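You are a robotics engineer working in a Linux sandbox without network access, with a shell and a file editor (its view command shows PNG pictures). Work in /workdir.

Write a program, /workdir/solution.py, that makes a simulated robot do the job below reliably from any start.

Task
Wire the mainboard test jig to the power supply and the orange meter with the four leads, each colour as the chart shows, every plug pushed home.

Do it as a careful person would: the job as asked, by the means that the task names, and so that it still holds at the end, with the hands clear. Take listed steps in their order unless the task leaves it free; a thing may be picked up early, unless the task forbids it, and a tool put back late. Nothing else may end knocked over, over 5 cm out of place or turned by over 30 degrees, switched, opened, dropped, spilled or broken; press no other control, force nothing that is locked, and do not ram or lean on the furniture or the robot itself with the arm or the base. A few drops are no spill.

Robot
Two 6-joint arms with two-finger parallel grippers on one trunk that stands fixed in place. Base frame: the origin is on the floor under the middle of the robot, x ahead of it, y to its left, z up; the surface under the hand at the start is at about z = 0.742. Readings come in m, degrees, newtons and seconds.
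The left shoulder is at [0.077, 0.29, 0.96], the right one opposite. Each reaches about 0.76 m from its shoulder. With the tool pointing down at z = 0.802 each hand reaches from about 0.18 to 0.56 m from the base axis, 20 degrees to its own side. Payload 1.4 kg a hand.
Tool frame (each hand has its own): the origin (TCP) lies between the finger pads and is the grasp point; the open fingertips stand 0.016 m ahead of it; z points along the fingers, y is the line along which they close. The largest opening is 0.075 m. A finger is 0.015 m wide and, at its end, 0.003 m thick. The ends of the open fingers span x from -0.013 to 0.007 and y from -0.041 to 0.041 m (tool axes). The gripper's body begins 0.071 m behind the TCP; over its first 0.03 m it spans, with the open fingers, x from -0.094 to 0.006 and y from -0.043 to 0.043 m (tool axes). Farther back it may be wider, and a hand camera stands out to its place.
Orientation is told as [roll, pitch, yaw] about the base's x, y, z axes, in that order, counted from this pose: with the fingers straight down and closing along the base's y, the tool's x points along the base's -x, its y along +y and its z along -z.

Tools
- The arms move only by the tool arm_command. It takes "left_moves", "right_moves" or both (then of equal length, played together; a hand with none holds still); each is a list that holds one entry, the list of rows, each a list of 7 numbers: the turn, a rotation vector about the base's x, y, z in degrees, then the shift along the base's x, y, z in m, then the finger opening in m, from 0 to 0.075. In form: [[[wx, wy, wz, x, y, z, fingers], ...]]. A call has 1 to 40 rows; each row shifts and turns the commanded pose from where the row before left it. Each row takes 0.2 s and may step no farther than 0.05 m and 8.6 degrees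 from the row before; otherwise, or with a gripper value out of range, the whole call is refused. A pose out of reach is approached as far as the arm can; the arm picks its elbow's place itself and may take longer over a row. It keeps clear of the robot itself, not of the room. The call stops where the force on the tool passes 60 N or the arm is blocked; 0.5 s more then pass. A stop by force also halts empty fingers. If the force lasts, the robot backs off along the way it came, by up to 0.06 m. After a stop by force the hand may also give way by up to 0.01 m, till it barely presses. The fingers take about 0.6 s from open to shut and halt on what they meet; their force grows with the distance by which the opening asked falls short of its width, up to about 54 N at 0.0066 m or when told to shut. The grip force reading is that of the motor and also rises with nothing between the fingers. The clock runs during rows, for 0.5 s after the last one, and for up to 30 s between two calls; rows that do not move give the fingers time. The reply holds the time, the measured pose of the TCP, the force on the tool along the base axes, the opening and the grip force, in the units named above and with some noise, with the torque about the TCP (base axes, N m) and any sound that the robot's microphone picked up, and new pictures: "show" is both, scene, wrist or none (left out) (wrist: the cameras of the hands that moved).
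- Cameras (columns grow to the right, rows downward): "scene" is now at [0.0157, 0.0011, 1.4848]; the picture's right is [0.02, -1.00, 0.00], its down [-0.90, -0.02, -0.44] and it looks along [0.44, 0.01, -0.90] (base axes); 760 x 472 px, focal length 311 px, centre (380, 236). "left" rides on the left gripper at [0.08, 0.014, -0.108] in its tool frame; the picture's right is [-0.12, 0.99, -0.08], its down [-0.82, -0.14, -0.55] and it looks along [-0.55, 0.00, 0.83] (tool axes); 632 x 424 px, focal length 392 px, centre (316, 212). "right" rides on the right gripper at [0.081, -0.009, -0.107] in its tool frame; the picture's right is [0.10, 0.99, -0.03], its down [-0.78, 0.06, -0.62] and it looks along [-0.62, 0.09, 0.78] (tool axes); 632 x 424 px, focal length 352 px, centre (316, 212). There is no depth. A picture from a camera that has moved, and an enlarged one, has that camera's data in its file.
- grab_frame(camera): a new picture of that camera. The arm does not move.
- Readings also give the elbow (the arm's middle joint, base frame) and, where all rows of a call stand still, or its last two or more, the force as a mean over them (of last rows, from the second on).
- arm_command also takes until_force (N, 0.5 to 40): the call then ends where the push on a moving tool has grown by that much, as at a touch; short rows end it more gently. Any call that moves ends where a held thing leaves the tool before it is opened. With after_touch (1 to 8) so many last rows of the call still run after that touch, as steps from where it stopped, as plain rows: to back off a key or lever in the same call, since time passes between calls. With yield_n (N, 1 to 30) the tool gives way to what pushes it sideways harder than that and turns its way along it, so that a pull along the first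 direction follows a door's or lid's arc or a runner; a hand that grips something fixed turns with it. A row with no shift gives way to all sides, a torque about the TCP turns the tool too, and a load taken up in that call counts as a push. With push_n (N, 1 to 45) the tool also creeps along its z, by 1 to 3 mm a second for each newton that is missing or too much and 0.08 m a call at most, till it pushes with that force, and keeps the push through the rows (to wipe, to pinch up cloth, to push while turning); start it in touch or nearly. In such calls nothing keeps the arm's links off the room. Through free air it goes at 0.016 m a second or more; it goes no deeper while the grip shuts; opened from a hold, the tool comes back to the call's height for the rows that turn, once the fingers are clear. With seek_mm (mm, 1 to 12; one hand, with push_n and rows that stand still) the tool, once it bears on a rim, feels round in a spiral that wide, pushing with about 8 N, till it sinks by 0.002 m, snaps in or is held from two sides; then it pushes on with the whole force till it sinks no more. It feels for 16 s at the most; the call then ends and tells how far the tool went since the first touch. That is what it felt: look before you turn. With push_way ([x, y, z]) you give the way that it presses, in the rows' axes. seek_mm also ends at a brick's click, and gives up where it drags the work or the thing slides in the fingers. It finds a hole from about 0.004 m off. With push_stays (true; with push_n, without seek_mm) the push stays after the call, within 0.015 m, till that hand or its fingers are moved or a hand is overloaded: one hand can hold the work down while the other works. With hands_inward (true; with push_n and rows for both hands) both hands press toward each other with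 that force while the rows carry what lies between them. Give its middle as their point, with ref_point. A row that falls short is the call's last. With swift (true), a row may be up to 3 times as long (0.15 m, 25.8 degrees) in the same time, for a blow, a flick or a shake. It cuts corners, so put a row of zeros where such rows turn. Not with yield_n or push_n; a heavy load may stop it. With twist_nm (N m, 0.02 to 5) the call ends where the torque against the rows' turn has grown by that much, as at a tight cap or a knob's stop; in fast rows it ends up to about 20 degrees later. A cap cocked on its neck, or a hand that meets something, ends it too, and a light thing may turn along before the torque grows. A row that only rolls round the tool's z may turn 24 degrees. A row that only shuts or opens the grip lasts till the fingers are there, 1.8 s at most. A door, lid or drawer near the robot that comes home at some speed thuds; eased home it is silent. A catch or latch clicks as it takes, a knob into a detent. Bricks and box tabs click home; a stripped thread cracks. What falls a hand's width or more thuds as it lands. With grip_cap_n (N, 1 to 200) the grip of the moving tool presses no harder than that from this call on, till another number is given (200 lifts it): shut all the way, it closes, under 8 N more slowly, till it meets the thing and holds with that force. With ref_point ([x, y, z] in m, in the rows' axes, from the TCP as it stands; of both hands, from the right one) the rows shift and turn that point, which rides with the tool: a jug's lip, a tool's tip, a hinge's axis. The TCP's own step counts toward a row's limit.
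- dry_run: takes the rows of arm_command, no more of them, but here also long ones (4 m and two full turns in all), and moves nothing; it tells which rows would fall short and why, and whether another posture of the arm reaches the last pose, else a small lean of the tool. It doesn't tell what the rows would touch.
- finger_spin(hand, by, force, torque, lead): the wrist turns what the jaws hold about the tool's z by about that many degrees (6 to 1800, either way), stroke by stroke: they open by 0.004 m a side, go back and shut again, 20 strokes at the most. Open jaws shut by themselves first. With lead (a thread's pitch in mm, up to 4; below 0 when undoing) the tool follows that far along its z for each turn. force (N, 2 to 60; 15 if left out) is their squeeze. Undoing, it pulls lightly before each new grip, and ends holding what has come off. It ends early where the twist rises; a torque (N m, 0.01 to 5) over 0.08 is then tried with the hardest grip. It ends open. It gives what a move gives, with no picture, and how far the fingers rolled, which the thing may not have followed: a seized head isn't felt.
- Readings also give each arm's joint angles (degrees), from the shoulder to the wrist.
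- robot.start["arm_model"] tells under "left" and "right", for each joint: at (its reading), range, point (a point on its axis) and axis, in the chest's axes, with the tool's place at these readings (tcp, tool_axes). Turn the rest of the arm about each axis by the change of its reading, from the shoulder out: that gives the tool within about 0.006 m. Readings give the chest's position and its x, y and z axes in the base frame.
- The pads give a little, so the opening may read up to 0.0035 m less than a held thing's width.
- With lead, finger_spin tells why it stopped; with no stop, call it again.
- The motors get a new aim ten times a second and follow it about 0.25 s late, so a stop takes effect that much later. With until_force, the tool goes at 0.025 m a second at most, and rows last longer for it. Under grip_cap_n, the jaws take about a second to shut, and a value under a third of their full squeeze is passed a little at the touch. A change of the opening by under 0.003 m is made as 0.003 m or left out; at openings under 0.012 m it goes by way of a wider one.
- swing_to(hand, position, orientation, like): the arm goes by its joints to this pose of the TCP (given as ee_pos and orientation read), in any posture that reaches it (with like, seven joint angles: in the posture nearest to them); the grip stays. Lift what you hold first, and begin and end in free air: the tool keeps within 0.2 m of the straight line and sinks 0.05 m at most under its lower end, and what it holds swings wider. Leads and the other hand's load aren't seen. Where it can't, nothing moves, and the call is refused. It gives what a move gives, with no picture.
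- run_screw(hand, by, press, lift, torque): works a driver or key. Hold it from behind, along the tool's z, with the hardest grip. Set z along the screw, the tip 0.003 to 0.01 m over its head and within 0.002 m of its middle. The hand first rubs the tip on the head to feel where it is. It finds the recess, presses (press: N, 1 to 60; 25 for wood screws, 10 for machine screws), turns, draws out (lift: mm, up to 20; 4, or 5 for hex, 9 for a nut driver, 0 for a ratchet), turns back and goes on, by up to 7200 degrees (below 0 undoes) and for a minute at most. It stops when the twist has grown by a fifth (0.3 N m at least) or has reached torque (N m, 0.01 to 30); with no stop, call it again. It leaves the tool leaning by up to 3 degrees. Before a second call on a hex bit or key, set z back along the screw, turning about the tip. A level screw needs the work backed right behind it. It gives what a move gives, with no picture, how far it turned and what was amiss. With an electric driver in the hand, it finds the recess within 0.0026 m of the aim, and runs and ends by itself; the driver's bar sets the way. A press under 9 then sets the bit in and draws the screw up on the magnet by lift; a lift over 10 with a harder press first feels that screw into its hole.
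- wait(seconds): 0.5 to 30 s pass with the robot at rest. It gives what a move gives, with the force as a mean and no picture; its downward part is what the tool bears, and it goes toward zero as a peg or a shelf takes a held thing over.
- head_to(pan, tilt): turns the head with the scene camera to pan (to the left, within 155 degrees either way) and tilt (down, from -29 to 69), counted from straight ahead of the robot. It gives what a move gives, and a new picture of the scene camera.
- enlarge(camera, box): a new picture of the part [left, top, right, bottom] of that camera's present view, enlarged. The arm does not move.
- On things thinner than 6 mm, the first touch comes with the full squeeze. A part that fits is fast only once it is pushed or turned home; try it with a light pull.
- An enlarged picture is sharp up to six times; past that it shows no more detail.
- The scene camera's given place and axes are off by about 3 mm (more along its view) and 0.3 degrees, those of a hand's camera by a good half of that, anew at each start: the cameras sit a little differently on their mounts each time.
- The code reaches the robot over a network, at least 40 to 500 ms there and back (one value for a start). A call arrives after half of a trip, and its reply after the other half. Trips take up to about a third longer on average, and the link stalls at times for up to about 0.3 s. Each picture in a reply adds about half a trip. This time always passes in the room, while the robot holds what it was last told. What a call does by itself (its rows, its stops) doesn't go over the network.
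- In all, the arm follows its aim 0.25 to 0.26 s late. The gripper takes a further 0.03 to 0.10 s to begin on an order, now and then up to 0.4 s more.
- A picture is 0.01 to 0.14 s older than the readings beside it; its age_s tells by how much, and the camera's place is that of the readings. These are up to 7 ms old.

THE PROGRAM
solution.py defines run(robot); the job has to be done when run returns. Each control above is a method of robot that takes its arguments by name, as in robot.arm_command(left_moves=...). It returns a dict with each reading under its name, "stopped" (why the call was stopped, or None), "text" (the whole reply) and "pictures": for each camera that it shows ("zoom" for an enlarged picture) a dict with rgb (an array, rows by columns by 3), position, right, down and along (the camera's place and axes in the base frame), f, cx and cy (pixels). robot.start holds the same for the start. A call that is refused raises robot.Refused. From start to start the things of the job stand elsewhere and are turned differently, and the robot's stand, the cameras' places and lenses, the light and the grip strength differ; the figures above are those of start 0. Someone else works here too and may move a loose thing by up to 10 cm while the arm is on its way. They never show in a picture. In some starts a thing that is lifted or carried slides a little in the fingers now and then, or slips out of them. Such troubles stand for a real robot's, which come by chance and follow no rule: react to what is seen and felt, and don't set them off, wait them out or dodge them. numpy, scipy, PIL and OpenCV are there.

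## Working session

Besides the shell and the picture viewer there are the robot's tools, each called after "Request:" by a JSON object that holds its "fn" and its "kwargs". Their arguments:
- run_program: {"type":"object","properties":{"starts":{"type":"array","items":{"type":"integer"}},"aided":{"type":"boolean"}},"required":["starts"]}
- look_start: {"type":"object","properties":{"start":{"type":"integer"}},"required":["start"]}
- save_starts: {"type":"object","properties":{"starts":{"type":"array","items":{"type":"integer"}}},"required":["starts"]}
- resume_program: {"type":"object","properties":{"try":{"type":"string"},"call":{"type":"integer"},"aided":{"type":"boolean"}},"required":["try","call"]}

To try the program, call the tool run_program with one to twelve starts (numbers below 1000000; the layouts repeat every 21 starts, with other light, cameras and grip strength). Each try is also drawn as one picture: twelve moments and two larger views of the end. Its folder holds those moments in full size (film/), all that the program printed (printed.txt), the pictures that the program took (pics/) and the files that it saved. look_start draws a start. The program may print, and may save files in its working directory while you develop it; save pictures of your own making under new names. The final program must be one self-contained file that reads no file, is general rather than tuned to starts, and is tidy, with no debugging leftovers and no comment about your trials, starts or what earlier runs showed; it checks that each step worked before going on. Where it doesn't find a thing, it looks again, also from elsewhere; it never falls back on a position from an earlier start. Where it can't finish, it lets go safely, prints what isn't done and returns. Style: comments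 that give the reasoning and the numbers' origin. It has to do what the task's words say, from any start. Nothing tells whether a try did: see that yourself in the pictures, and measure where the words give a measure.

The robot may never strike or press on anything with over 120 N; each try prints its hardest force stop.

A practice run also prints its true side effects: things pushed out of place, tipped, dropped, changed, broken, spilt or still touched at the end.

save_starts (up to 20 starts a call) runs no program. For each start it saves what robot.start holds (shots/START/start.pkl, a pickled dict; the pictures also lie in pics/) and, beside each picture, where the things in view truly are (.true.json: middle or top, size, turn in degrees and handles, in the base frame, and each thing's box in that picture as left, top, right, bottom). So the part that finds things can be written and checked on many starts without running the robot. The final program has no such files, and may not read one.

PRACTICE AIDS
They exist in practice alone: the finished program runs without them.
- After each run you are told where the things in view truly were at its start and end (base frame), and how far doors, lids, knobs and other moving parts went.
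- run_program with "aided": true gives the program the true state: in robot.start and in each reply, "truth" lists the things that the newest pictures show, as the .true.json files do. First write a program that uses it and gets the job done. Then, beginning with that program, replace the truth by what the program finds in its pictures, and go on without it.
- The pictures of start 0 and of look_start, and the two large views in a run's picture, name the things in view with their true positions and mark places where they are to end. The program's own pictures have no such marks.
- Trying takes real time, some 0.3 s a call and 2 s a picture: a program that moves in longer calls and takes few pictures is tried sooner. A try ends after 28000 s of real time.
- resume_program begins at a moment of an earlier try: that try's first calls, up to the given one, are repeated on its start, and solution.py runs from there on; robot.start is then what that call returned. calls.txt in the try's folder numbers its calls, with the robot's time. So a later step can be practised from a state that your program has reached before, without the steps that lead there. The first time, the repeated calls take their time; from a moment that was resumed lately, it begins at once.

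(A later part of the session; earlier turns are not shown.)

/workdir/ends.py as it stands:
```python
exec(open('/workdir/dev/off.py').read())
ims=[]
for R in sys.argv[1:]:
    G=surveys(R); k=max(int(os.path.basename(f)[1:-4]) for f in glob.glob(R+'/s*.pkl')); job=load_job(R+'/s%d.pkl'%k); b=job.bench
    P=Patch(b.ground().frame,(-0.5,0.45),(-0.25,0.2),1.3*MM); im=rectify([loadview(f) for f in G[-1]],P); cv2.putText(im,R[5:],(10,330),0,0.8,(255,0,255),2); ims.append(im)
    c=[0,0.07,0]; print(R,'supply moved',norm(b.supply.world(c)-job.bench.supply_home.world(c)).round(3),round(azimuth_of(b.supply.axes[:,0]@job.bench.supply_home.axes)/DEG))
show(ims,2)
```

Request:
{"fn": "run_program", "kwargs": {"starts": [14,35,32,113,155,33,34,36,37,38,39,40]}}

```text
start 14: the program ran to its end; ended at 1776 s after 932 calls; force stops 0; side effects: none; picture: runs/071_start14/film.png
truly, at the start (base frame, m): red patch lead middle [0.472, 0.287, 0.741]; red banana plug middle [0.355, 0.458, 0.744], turned 69.0 degrees; red banana plug middle [0.48, 0.062, 0.744], turned -16.0 degrees; yellow patch lead middle [0.407, 0.032, 0.741]; yellow banana plug middle [0.41, 0.221, 0.744], turned -42.0 degrees; yellow banana plug middle [0.543, -0.145, 0.744], turned 52.0 degrees; black patch lead middle [0.415, 0.378, 0.741]; black banana plug middle [0.39, 0.612, 0.744], turned 2.0 degrees; black banana plug middle [0.453, 0.145, 0.744], turned 10.0 degrees; blue patch lead middle [0.322, 0.016, 0.74]; blue banana plug middle [0.294, 0.241, 0.744], turned 22.0 degrees; blue banana plug middle [0.381, -0.177, 0.744], turned 66.0 degrees; small power supply middle [0.538, 0.514, 0.801], turned -102.0 degrees
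truly, at the end (base frame, m): red patch lead middle [0.444, 0.427, 0.771]; red banana plug middle [0.46, 0.493, 0.772], turned -101.0 degrees; red banana plug middle [0.516, 0.327, 0.775], turned -171.0 degrees; yellow patch lead middle [0.583, 0.039, 0.825]; yellow banana plug middle [0.592, -0.084, 0.779], turned -50.0 degrees; yellow banana plug middle [0.557, 0.128, 0.777], turned -63.0 degrees; black patch lead middle [0.457, 0.419, 0.78]; black banana plug middle [0.473, 0.562, 0.771], turned -102.0 degrees; black banana plug middle [0.528, 0.27, 0.774], turned -90.0 degrees; blue patch lead middle [0.546, 0.097, 0.796]; blue banana plug middle [0.587, -0.059, 0.78], turned 124.0 degrees; blue banana plug middle [0.545, 0.185, 0.775], turned -53.0 degrees

start 35: the program ran to its end; ended at 1486 s after 870 calls; force stops 0; side effects: none; picture: runs/071_start35/film.png
truly, at the start (base frame, m): red patch lead middle [0.472, 0.287, 0.741]; red banana plug middle [0.355, 0.458, 0.744], turned 69.0 degrees; red banana plug middle [0.48, 0.062, 0.744], turned -16.0 degrees; yellow patch lead middle [0.408, 0.032, 0.741]; yellow banana plug middle [0.41, 0.221, 0.744], turned -42.0 degrees; yellow banana plug middle [0.543, -0.145, 0.744], turned 52.0 degrees; black patch lead middle [0.415, 0.378, 0.741]; black banana plug middle [0.39, 0.612, 0.744], turned 2.0 degrees; black banana plug middle [0.453, 0.145, 0.744], turned 10.0 degrees; blue patch lead middle [0.324, 0.015, 0.74]; blue banana plug middle [0.294, 0.241, 0.744], turned 22.0 degrees; blue banana plug middle [0.383, -0.183, 0.744], turned 62.0 degrees; small power supply middle [0.538, 0.514, 0.801], turned -102.0 degrees; orange meter middle [0.639, -0.047, 0.757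], turned -78.0 degrees
truly, at the end (base frame, m): red patch lead middle [0.444, 0.368, 0.769]; red banana plug middle [0.516, 0.327, 0.774], turned 98.0 degrees; red banana plug middle [0.464, 0.493, 0.771], turned 79.0 degrees; yellow patch lead middle [0.54, 0.056, 0.789]; yellow banana plug middle [0.592, -0.084, 0.778], turned 130.0 degrees; yellow banana plug middle [0.557, 0.128, 0.775], turned -56.0 degrees; black patch lead middle [0.436, 0.407, 0.785]; black banana plug middle [0.527, 0.27, 0.775], turned 148.0 degrees; black banana plug middle [0.477, 0.562, 0.771], turned -100.0 degrees; blue patch lead middle [0.533, 0.091, 0.79]; blue banana plug middle [0.587, -0.058, 0.778], turned 173.0 degrees; blue banana plug middle [0.545, 0.185, 0.775], turned -53.0 degrees

start 32: the program ran to its end; ended at 1413 s after 839 calls; force stops 0; side effects: none; picture: runs/071_start32/film.png
truly, at the start (base frame, m): red patch lead middle [0.373, 0.139, 0.735]; red banana plug middle [0.301, 0.361, 0.737], turned 19.0 degrees; red banana plug middle [0.441, -0.084, 0.737], turned 18.0 degrees; yellow patch lead middle [0.406, -0.04, 0.735]; yellow banana plug middle [0.395, 0.184, 0.737], turned 27.0 degrees; yellow banana plug middle [0.463, -0.258, 0.737], turned 30.0 degrees; black patch lead middle [0.32, 0.148, 0.736]; black banana plug middle [0.23, 0.32, 0.737], turned 85.0 degrees; black banana plug middle [0.329, -0.081, 0.737], turned 15.0 degrees; blue patch lead middle [0.354, 0.072, 0.735]; blue banana plug middle [0.342, 0.304, 0.737], turned -5.0 degrees; blue banana plug middle [0.382, -0.16, 0.737], turned 5.0 degrees; small power supply middle [0.455, 0.369, 0.792], turned -54.0 degrees; orange meter middle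 [0.574, -0.147, 0.749], turned -78.0 degrees
truly, at the end (base frame, m): red patch lead middle [0.345, 0.231, 0.756]; red banana plug middle [0.415, 0.301, 0.763], turned 124.0 degrees; red banana plug middle [0.449, 0.222, 0.766], turned -43.0 degrees; yellow patch lead middle [0.479, -0.039, 0.781]; yellow banana plug middle [0.529, -0.183, 0.77], turned 130.0 degrees; yellow banana plug middle [0.491, 0.032, 0.768], turned -60.0 degrees; black patch lead middle [0.362, 0.247, 0.762]; black banana plug middle [0.377, 0.356, 0.764], turned 109.0 degrees; black banana plug middle [0.461, 0.168, 0.766], turned -31.0 degrees; blue patch lead middle [0.502, -0.029, 0.787]; blue banana plug middle [0.524, -0.158, 0.77], turned 113.0 degrees

start 113: the program ran to its end; ended at 1292 s after 791 calls; force stops 0; side effects: none; picture: runs/071_start113/film.png
truly, at the start (base frame, m): red patch lead middle [0.314, 0.124, 0.753]; red banana plug middle [0.254, 0.338, 0.755], turned -11.0 degrees; red banana plug middle [0.403, -0.086, 0.755], turned 42.0 degrees; yellow patch lead middle [0.401, 0.033, 0.753]; yellow banana plug middle [0.263, 0.219, 0.755], turned 25.0 degrees; yellow banana plug middle [0.486, -0.172, 0.755], turned 5.0 degrees; black patch lead middle [0.321, 0.131, 0.753]; black banana plug middle [0.193, 0.302, 0.755], turned -2.0 degrees; black banana plug middle [0.524, 0.02, 0.755], turned 73.0 degrees; blue patch lead middle [0.355, -0.118, 0.751]; blue banana plug middle [0.236, 0.081, 0.755], turned 37.0 degrees; blue banana plug middle [0.515, -0.247, 0.755], turned 92.0 degrees; small power supply middle [0.314, 0.451, 0.812], turned -43.0 degrees
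truly, at the end (base frame, m): red patch lead middle [0.323, 0.237, 0.79]; red banana plug middle [0.387, 0.269, 0.785], turned 170.0 degrees; red banana plug middle [0.329, 0.352, 0.781], turned 149.0 degrees; yellow patch lead middle [0.493, 0.018, 0.799]; yellow banana plug middle [0.59, -0.096, 0.789], turned 175.0 degrees; yellow banana plug middle [0.49, 0.094, 0.785], turned -54.0 degrees; black patch lead middle [0.308, 0.227, 0.789]; black banana plug middle [0.266, 0.382, 0.782], turned -26.0 degrees; black banana plug middle [0.416, 0.219, 0.785], turned -103.0 degrees; blue patch lead middle [0.58, 0.058, 0.834]; blue banana plug middle [0.46, 0.144, 0.785], turned 129.0 degrees; blue banana plug middle [0.577, -0.074, 0.788], turned -60.0 degrees

start 155: the program ran to its end; ended at 1308 s after 779 calls; force stops 0; side effects: none; picture: runs/071_start155/film.png
truly, at the start (base frame, m): red patch lead middle [0.316, 0.126, 0.753]; red banana plug middle [0.254, 0.342, 0.755], turned -8.0 degrees; red banana plug middle [0.403, -0.088, 0.755], turned 38.0 degrees; yellow patch lead middle [0.399, 0.034, 0.753]; yellow banana plug middle [0.253, 0.215, 0.755], turned 32.0 degrees; yellow banana plug middle [0.486, -0.173, 0.755], turned 4.0 degrees; black patch lead middle [0.323, 0.133, 0.753]; black banana plug middle [0.188, 0.306, 0.755], turned 5.0 degrees; black banana plug middle [0.525, 0.018, 0.755], turned 70.0 degrees; blue patch lead middle [0.355, -0.118, 0.751]; blue banana plug middle [0.236, 0.081, 0.755], turned 37.0 degrees; blue banana plug middle [0.515, -0.247, 0.755], turned 92.0 degrees; small power supply middle [0.314, 0.451, 0.812], turned -43.0 degrees
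truly, at the end (base frame, m): red patch lead middle [0.329, 0.226, 0.778]; red banana plug middle [0.387, 0.269, 0.785], turned 167.0 degrees; red banana plug middle [0.339, 0.36, 0.782], turned 134.0 degrees; yellow patch lead middle [0.489, 0.008, 0.799]; yellow banana plug middle [0.591, -0.096, 0.789], turned 176.0 degrees; yellow banana plug middle [0.49, 0.094, 0.785], turned -54.0 degrees; black patch lead middle [0.298, 0.232, 0.781]; black banana plug middle [0.277, 0.391, 0.782], turned 153.0 degrees; blue patch lead middle [0.581, 0.056, 0.839]; blue banana plug middle [0.46, 0.144, 0.785], turned 130.0 degrees

start 33: the program ran to its end; ended at 1258 s after 635 calls; force stops 0; side effects: none; picture: runs/071_start33/film.png
truly, at the start (base frame, m): red patch lead middle [0.445, 0.115, 0.74]; red banana plug middle [0.452, 0.34, 0.74], turned -29.0 degrees; red banana plug middle [0.511, -0.074, 0.74], turned 43.0 degrees; yellow patch lead middle [0.435, 0.025, 0.74]; yellow banana plug middle [0.36, 0.225, 0.74], turned 46.0 degrees; yellow banana plug middle [0.441, -0.207, 0.74], turned 6.0 degrees; black patch lead middle [0.395, 0.196, 0.737]; black banana plug middle [0.371, 0.411, 0.74], turned -42.0 degrees; black banana plug middle [0.396, -0.018, 0.74], turned -36.0 degrees; blue patch lead middle [0.304, 0.051, 0.736]; blue banana plug middle [0.323, 0.263, 0.74], turned -38.0 degrees; blue banana plug middle [0.382, -0.158, 0.74], turned -1.0 degrees; small power supply middle [0.552, 0.425, 0.797], turned -103.0 degrees; orange meter middle [0.599, -0.155, 0.752], turned -87.0 degrees
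truly, at the end (base frame, m): red patch lead middle [0.488, 0.301, 0.767]; red banana plug middle [0.531, 0.232, 0.772], turned 88.0 degrees; red banana plug middle [0.473, 0.408, 0.767], turned -103.0 degrees; yellow patch lead middle [0.546, -0.101, 0.813]; yellow banana plug middle [0.547, -0.184, 0.774], turned -58.0 degrees; yellow banana plug middle [0.543, 0.031, 0.77], turned 63.0 degrees; black patch lead middle [0.475, 0.325, 0.775]; black banana plug middle [0.489, 0.475, 0.767], turned -103.0 degrees; black banana plug middle [0.535, 0.175, 0.77], turned -98.0 degrees; blue patch lead middle [0.52, -0.003, 0.783]; blue banana plug middle [0.54, 0.089, 0.77], turned -66.0 degrees

start 34: the program ran to its end; ended at 2554 s after 1627 calls; force stops 0; side effects: none; picture: runs/071_start34/film.png
truly, at the start (base frame, m): red patch lead middle [0.451, -0.094, 0.739]; red banana plug middle [0.504, 0.127, 0.741], turned -5.0 degrees; red banana plug middle [0.472, -0.31, 0.741], turned -5.0 degrees; yellow patch lead middle [0.413, -0.253, 0.738]; yellow banana plug middle [0.469, -0.037, 0.741], turned -10.0 degrees; yellow banana plug middle [0.421, -0.478, 0.741], turned -10.0 degrees; black patch lead middle [0.358, -0.016, 0.738]; black banana plug middle [0.357, 0.184, 0.741], turned 48.0 degrees; black banana plug middle [0.283, -0.23, 0.741], turned -3.0 degrees; blue patch lead middle [0.342, -0.205, 0.738]; blue banana plug middle [0.416, 0.009, 0.741], turned -31.0 degrees; blue banana plug middle [0.388, -0.421, 0.741], turned 44.0 degrees; orange meter middle [0.525, -0.385, 0.753], turned -97.0 degrees
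truly, at the end (base frame, m): red patch lead middle [0.482, 0.055, 0.77]; red banana plug middle [0.53, 0.008, 0.772], turned 63.0 degrees; red banana plug middle [0.563, 0.206, 0.768], turned 104.0 degrees; yellow patch lead middle [0.467, -0.376, 0.795]; yellow banana plug middle [0.433, -0.552, 0.777], turned 45.0 degrees; yellow banana plug middle [0.505, -0.191, 0.771], turned -129.0 degrees; black patch lead middle [0.483, 0.082, 0.771]; black banana plug middle [0.523, -0.049, 0.771], turned 58.0 degrees; black banana plug middle [0.546, 0.272, 0.768], turned 105.0 degrees; blue patch lead middle [0.462, -0.267, 0.762]; blue banana plug middle [0.345, -0.323, 0.743], turned 41.0 degrees; blue banana plug middle [0.512, -0.134, 0.772], turned -140.0 degrees; door lever middle [0.216, 0.598, 1.016], turned to -0.0 degrees (shut 0.0, open 40.0)
truly, parts that move: door lever turns from 0 (shut) to 40 (open) degrees: -0 at the start, -0 to -0 on the way, -0 at the end

start 36: the program ran to its end; ended at 2238 s after 1502 calls; force stops 0; side effects: none; picture: runs/071_start36/film.png
truly, at the start (base frame, m): red patch lead middle [0.439, 0.239, 0.744]; red banana plug middle [0.383, 0.47, 0.747], turned 15.0 degrees; red banana plug middle [0.494, 0.008, 0.747], turned 14.0 degrees; yellow patch lead middle [0.377, 0.186, 0.744]; yellow banana plug middle [0.325, 0.406, 0.747], turned 32.0 degrees; yellow banana plug middle [0.466, -0.011, 0.747], turned 55.0 degrees; black patch lead middle [0.401, 0.3, 0.744]; black banana plug middle [0.319, 0.503, 0.747], turned 45.0 degrees; black banana plug middle [0.438, 0.069, 0.747], turned 11.0 degrees; blue patch lead middle [0.371, 0.061, 0.745]; blue banana plug middle [0.323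, 0.267, 0.747], turned 48.0 degrees; blue banana plug middle [0.394, -0.153, 0.747], turned 46.0 degrees; small power supply middle [0.509, 0.527, 0.805], turned -96.0 degrees
truly, at the end (base frame, m): red patch lead middle [0.438, 0.404, 0.766]; red banana plug middle [0.52, 0.348, 0.778], turned 101.0 degrees; red banana plug middle [0.444, 0.528, 0.775], turned 69.0 degrees; yellow patch lead middle [0.552, 0.073, 0.795]; yellow banana plug middle [0.566, 0.146, 0.778], turned 134.0 degrees; yellow banana plug middle [0.605, -0.063, 0.782], turned -60.0 degrees; black patch lead middle [0.443, 0.439, 0.795]; black banana plug middle [0.533, 0.29, 0.778], turned 149.0 degrees; black banana plug middle [0.469, 0.594, 0.775], turned -111.0 degrees; blue patch lead middle [0.545, 0.115, 0.799]; blue banana plug middle [0.599, -0.037, 0.782], turned 124.0 degrees; blue banana plug middle [0.553, 0.204, 0.779], turned -36.0 degrees

start 37: the program ran to its end; ended at 1372 s after 748 calls; force stops 0; side effects: none; picture: runs/071_start37/film.png
truly, at the start (base frame, m): red patch lead middle [0.416, -0.017, 0.744]; red banana plug middle [0.398, 0.202, 0.746], turned 34.0 degrees; red banana plug middle [0.409, -0.25, 0.746], turned -5.0 degrees; yellow patch lead middle [0.335, -0.002, 0.743]; yellow banana plug middle [0.36, 0.198, 0.746], turned -38.0 degrees; yellow banana plug middle [0.37, -0.203, 0.746], turned -33.0 degrees; black patch lead middle [0.422, 0.057, 0.746]; black banana plug middle [0.451, -0.152, 0.746], turned 28.0 degrees; blue patch lead middle [0.38, -0.199, 0.742]; blue banana plug middle [0.36, 0.019, 0.746], turned 28.0 degrees; blue banana plug middle [0.354, -0.413, 0.746], turned 4.0 degrees; orange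 meter middle [0.511, -0.333, 0.757], turned -99.0 degrees; small power supply middle [0.624, 0.229, 0.802], turned -106.0 degrees
truly, at the end (base frame, m): red patch lead middle [0.485, 0.166, 0.772]; red banana plug middle [0.546, 0.216, 0.772], turned 74.0 degrees; red banana plug middle [0.531, 0.059, 0.776], turned 70.0 degrees; yellow patch lead middle [0.476, -0.268, 0.805]; yellow banana plug middle [0.498, -0.138, 0.775], turned 34.0 degrees; yellow banana plug middle [0.454, -0.349, 0.78], turned -76.0 degrees; black patch lead middle [0.477, 0.159, 0.792]; black banana plug middle [0.521, 0.003, 0.775], turned 120.0 degrees; black banana plug middle [0.565, 0.282, 0.772], turned -105.0 degrees; blue patch lead middle [0.544, -0.218, 0.81]; blue banana plug middle [0.508, -0.082, 0.775], turned 110.0 degrees; blue banana plug middle [0.458, -0.324, 0.779], turned -92.0 degrees

start 38: the program ran to its end; ended at 1194 s after 707 calls; force stops 0; side effects: none; picture: runs/071_start38/film.png
truly, at the start (base frame, m): red patch lead middle [0.39, 0.023, 0.743]; red banana plug middle [0.369, 0.255, 0.746], turned 6.0 degrees; red banana plug middle [0.396, -0.211, 0.746], turned 3.0 degrees; yellow patch lead middle [0.349, -0.079, 0.743]; yellow banana plug middle [0.424, 0.14, 0.746], turned -32.0 degrees; yellow banana plug middle [0.366, -0.305, 0.746], turned 22.0 degrees; black patch lead middle [0.415, 0.079, 0.743]; black banana plug middle [0.434, 0.31, 0.746], turned -25.0 degrees; black banana plug middle [0.421, -0.157, 0.746], turned 2.0 degrees; blue patch lead middle [0.274, -0.268, 0.743]; blue banana plug middle [0.3, -0.052, 0.746], turned -26.0 degrees; blue banana plug middle [0.356, -0.479, 0.746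], turned 22.0 degrees; orange meter middle [0.5, -0.384, 0.758], turned -95.0 degrees; small power supply middle [0.534, 0.203, 0.801], turned -131.0 degrees
truly, at the end (base frame, m): red patch lead middle [0.46, 0.077, 0.776]; red banana plug middle [0.49, 0.007, 0.775], turned 61.0 degrees; red banana plug middle [0.457, 0.224, 0.772], turned 49.0 degrees; yellow patch lead middle [0.431, -0.255, 0.789]; yellow banana plug middle [0.445, -0.405, 0.779], turned 168.0 degrees; yellow banana plug middle [0.473, -0.19, 0.776], turned -83.0 degrees; black patch lead middle [0.454, 0.114, 0.787]; black banana plug middle [0.485, -0.049, 0.776], turned 57.0 degrees; black banana plug middle [0.502, 0.275, 0.772], turned 47.0 degrees; blue patch lead middle [0.505, -0.28, 0.814]; blue banana plug middle [0.478, -0.134, 0.775], turned 38.0 degrees; blue banana plug middle [0.448, -0.379, 0.779], turned 163.0 degrees; door lever middle [0.153, 0.585, 1.021], turned to -0.0 degrees (shut 0.0, open 40.0)
truly, parts that move: door lever turns from 0 (shut) to 40 (open) degrees: -0 at the start, -0 to -0 on the way, -0 at the end

start 39: the program ran to its end; ended at 1398 s after 794 calls; force stops 0; side effects: none; picture: runs/071_start39/film.png
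truly, at the start (base frame, m): red patch lead middle [0.495, 0.076, 0.752]; red banana plug middle [0.487, 0.307, 0.756], turned -25.0 degrees; red banana plug middle [0.532, -0.157, 0.756], turned -2.0 degrees; yellow patch lead middle [0.448, -0.116, 0.752]; yellow banana plug middle [0.472, 0.095, 0.756], turned -24.0 degrees; yellow banana plug middle [0.455, -0.333, 0.756], turned -35.0 degrees; black patch lead middle [0.388, 0.084, 0.755]; black banana plug middle [0.387, 0.292, 0.756], turned -34.0 degrees; black banana plug middle [0.402, -0.134, 0.756], turned 9.0 degrees; blue patch lead middle [0.379, 0.087, 0.753]; blue banana plug middle [0.349, 0.3, 0.756], turned -37.0 degrees; blue banana plug middle [0.416, -0.136, 0.756], turned 14.0 degrees; orange meter middle [0.629, -0.224, 0.768], turned -86.0 degrees; small power supply middle [0.599, 0.344, 0.813], turned -58.0 degrees
truly, at the end (base frame, m): red patch lead middle [0.509, 0.151, 0.787]; red banana plug middle [0.557, 0.164, 0.786], turned 86.0 degrees; red banana plug middle [0.556, 0.275, 0.783], turned -60.0 degrees; yellow patch lead middle [0.566, -0.149, 0.814]; yellow banana plug middle [0.571, -0.041, 0.786], turned 54.0 degrees; yellow banana plug middle [0.576, -0.254, 0.791], turned 118.0 degrees; black patch lead middle [0.484, 0.167, 0.781]; black banana plug middle [0.561, 0.106, 0.786], turned 78.0 degrees; black banana plug middle [0.518, 0.335, 0.783], turned -57.0 degrees; blue patch lead middle [0.548, -0.077, 0.799]; blue banana plug middle [0.567, 0.018, 0.786], turned 119.0 degrees; blue banana plug middle [0.575, -0.228, 0.791], turned -164.0 degrees

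start 40: the program ran to its end; ended at 1327 s after 781 calls; force stops 0; side effects: none; picture: runs/071_start40/film.png
truly, at the start (base frame, m): red patch lead middle [0.488, 0.15, 0.751]; red banana plug middle [0.431, 0.369, 0.754], turned 48.0 degrees; red banana plug middle [0.546, -0.076, 0.754], turned 6.0 degrees; yellow patch lead middle [0.419, 0.07, 0.751]; yellow banana plug middle [0.378, 0.302, 0.754], turned 9.0 degrees; yellow banana plug middle [0.42, -0.164, 0.754], turned -12.0 degrees; black patch lead middle [0.383, 0.208, 0.752]; black banana plug middle [0.325, 0.411, 0.754], turned -23.0 degrees; black banana plug middle [0.471, 0.004, 0.754], turned -4.0 degrees; blue patch lead middle [0.386, -0.033, 0.751]; blue banana plug middle [0.329, 0.182, 0.754], turned -24.0 degrees; blue banana plug middle [0.508, -0.211, 0.755], turned 75.0 degrees; small power supply middle [0.516, 0.465, 0.81], turned -41.0 degrees
truly, at the end (base frame, m): red patch lead middle [0.446, 0.239, 0.784]; red banana plug middle [0.522, 0.234, 0.784], turned 86.0 degrees; red banana plug middle [0.495, 0.387, 0.781], turned 139.0 degrees; yellow patch lead middle [0.553, -0.035, 0.797]; yellow banana plug middle [0.602, -0.174, 0.788], turned 127.0 degrees; yellow banana plug middle [0.565, 0.039, 0.784], turned -60.0 degrees; black patch lead middle [0.424, 0.251, 0.782]; black banana plug middle [0.534, 0.178, 0.784], turned 151.0 degrees; black banana plug middle [0.443, 0.433, 0.781], turned -40.0 degrees; blue patch lead middle [0.566, -0.011, 0.803]; blue banana plug middle [0.552, 0.095, 0.784], turned 124.0 degrees; blue banana plug middle [0.596, -0.149, 0.788], turned -57.0 degrees
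```

```bash
cd /workdir; cat sm.sh; bash sm.sh 071 2>&1 | cut -c1-220
```

```text
for R in $(ls -d runs/$1_start* | sort -t t -k3 -n); do echo "== $R"; grep -v "^ \|KEPT\|^mount\|^cal" $R/printed.txt | cut -c1-150 | grep -v "^\(jig\|supply\|meter\) [A-Za-z0-9+ -]* \(red\|black\|blue\|yellow\) \[" | head -30; done; python3 ends.py $(ls -d runs/$1_start* | sort -t t -k3 -n)
== runs/071_start14
All eight plugs are home.
== runs/071_start32
All eight plugs are home.
== runs/071_start33
All eight plugs are home.
== runs/071_start34
meter COM: the pin did not meet the panel where it should, so the plug or the panel has shifted.
UNSEEN ['meter V']
meter COM: the fingers stayed 25.8 mm apart and did not get the blue lead.
meter COM: the fingers stayed 25.8 mm apart and did not get the blue lead.
meter COM: the pin did not meet the panel where it should, so the plug or the panel has shifted.
meter COM: the pin did not meet the panel where it should, so the plug or the panel has shifted.
meter V: the fingers stayed 0.0 mm apart and did not get the yellow lead.
meter V: the fingers stayed 26.0 mm apart and did not get the yellow lead.
meter V: the fingers stayed 25.8 mm apart and did not get the yellow lead.
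meter V: the right hand met something.
meter V: the fingers stayed 0.0 mm apart and did not get the yellow lead.
meter V: the fingers stayed 0.0 mm apart and did not get the yellow lead.
meter V: the right hand met something.
meter COM: the pin did not meet the panel where it should, so the plug or the panel has shifted.
meter COM: the fingers stayed 14.1 mm apart and did not get the blue lead.
meter COM: the pin did not meet the panel where it should, so the plug or the panel has shifted.
meter COM: the pin did not meet the panel where it should, so the plug or the panel has shifted.
meter COM: the pin did not meet the panel where it should, so the plug or the panel has shifted.
meter V: the right hand met something.
meter V: the right hand met something.
meter V: the right hand met something.
meter V: the right hand met something.
meter V: the right hand met something.
meter V: the right hand met something.
meter V: the right hand met something.
meter V: the right hand met something.
Not done: meter COM has no plug; meter V has no plug.
== runs/071_start35
['right hand out of reach, approached as far as the arm can: row 1 (row 1: joint 6 at its end (1 is at the shoulder); short by 0.003 m and 3.0 degrees
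['right hand out of reach, approached as far as the arm can: row 1 (row 1: joint 6 at its end (1 is at the shoulder); short by 0.004 m and 1.0 degrees
['right hand out of reach, approached as far as the arm can: row 1 (row 1: joint 6 at its end (1 is at the shoulder); short by 0.011 m and 6.0 degrees
All eight plugs are home.
== runs/071_start36
supply -: the pin did not meet the panel where it should, so the plug or the panel has shifted.
supply -: the pin did not meet the panel where it should, so the plug or the panel has shifted.
supply -: the pin did not meet the panel where it should, so the plug or the panel has shifted.
supply -: the pin did not meet the panel where it should, so the plug or the panel has shifted.
supply -: the pin did not meet the panel where it should, so the plug or the panel has shifted.
meter COM: the pin did not meet the panel where it should, so the plug or the panel has shifted.
All eight plugs are home.
== runs/071_start37
All eight plugs are home.
== runs/071_start38
All eight plugs are home.
== runs/071_start39
All eight plugs are home.
== runs/071_start40
jig 19 V: the fingers stayed 0.0 mm apart and did not get the red lead.
All eight plugs are home.
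== runs/071_start113
turning supply 14.0
All eight plugs are home.
== runs/071_start155
turning supply 14.0
All eight plugs are home.
runs/071_start14 supply moved 0.001 0
runs/071_start32 supply moved 0.001 -2
runs/071_start33 supply moved 0.0 0
runs/071_start34 supply moved 0.002 -1
runs/071_start35 supply moved 0.004 0
runs/071_start36 supply moved 0.018 -15
runs/071_start37 supply moved 0.001 -1
runs/071_start38 supply moved 0.0 0
runs/071_start39 supply moved 0.0 0
runs/071_start40 supply moved 0.0 0
runs/071_start113 supply moved 0.023 18
runs/071_start155 supply moved 0.028 17
```

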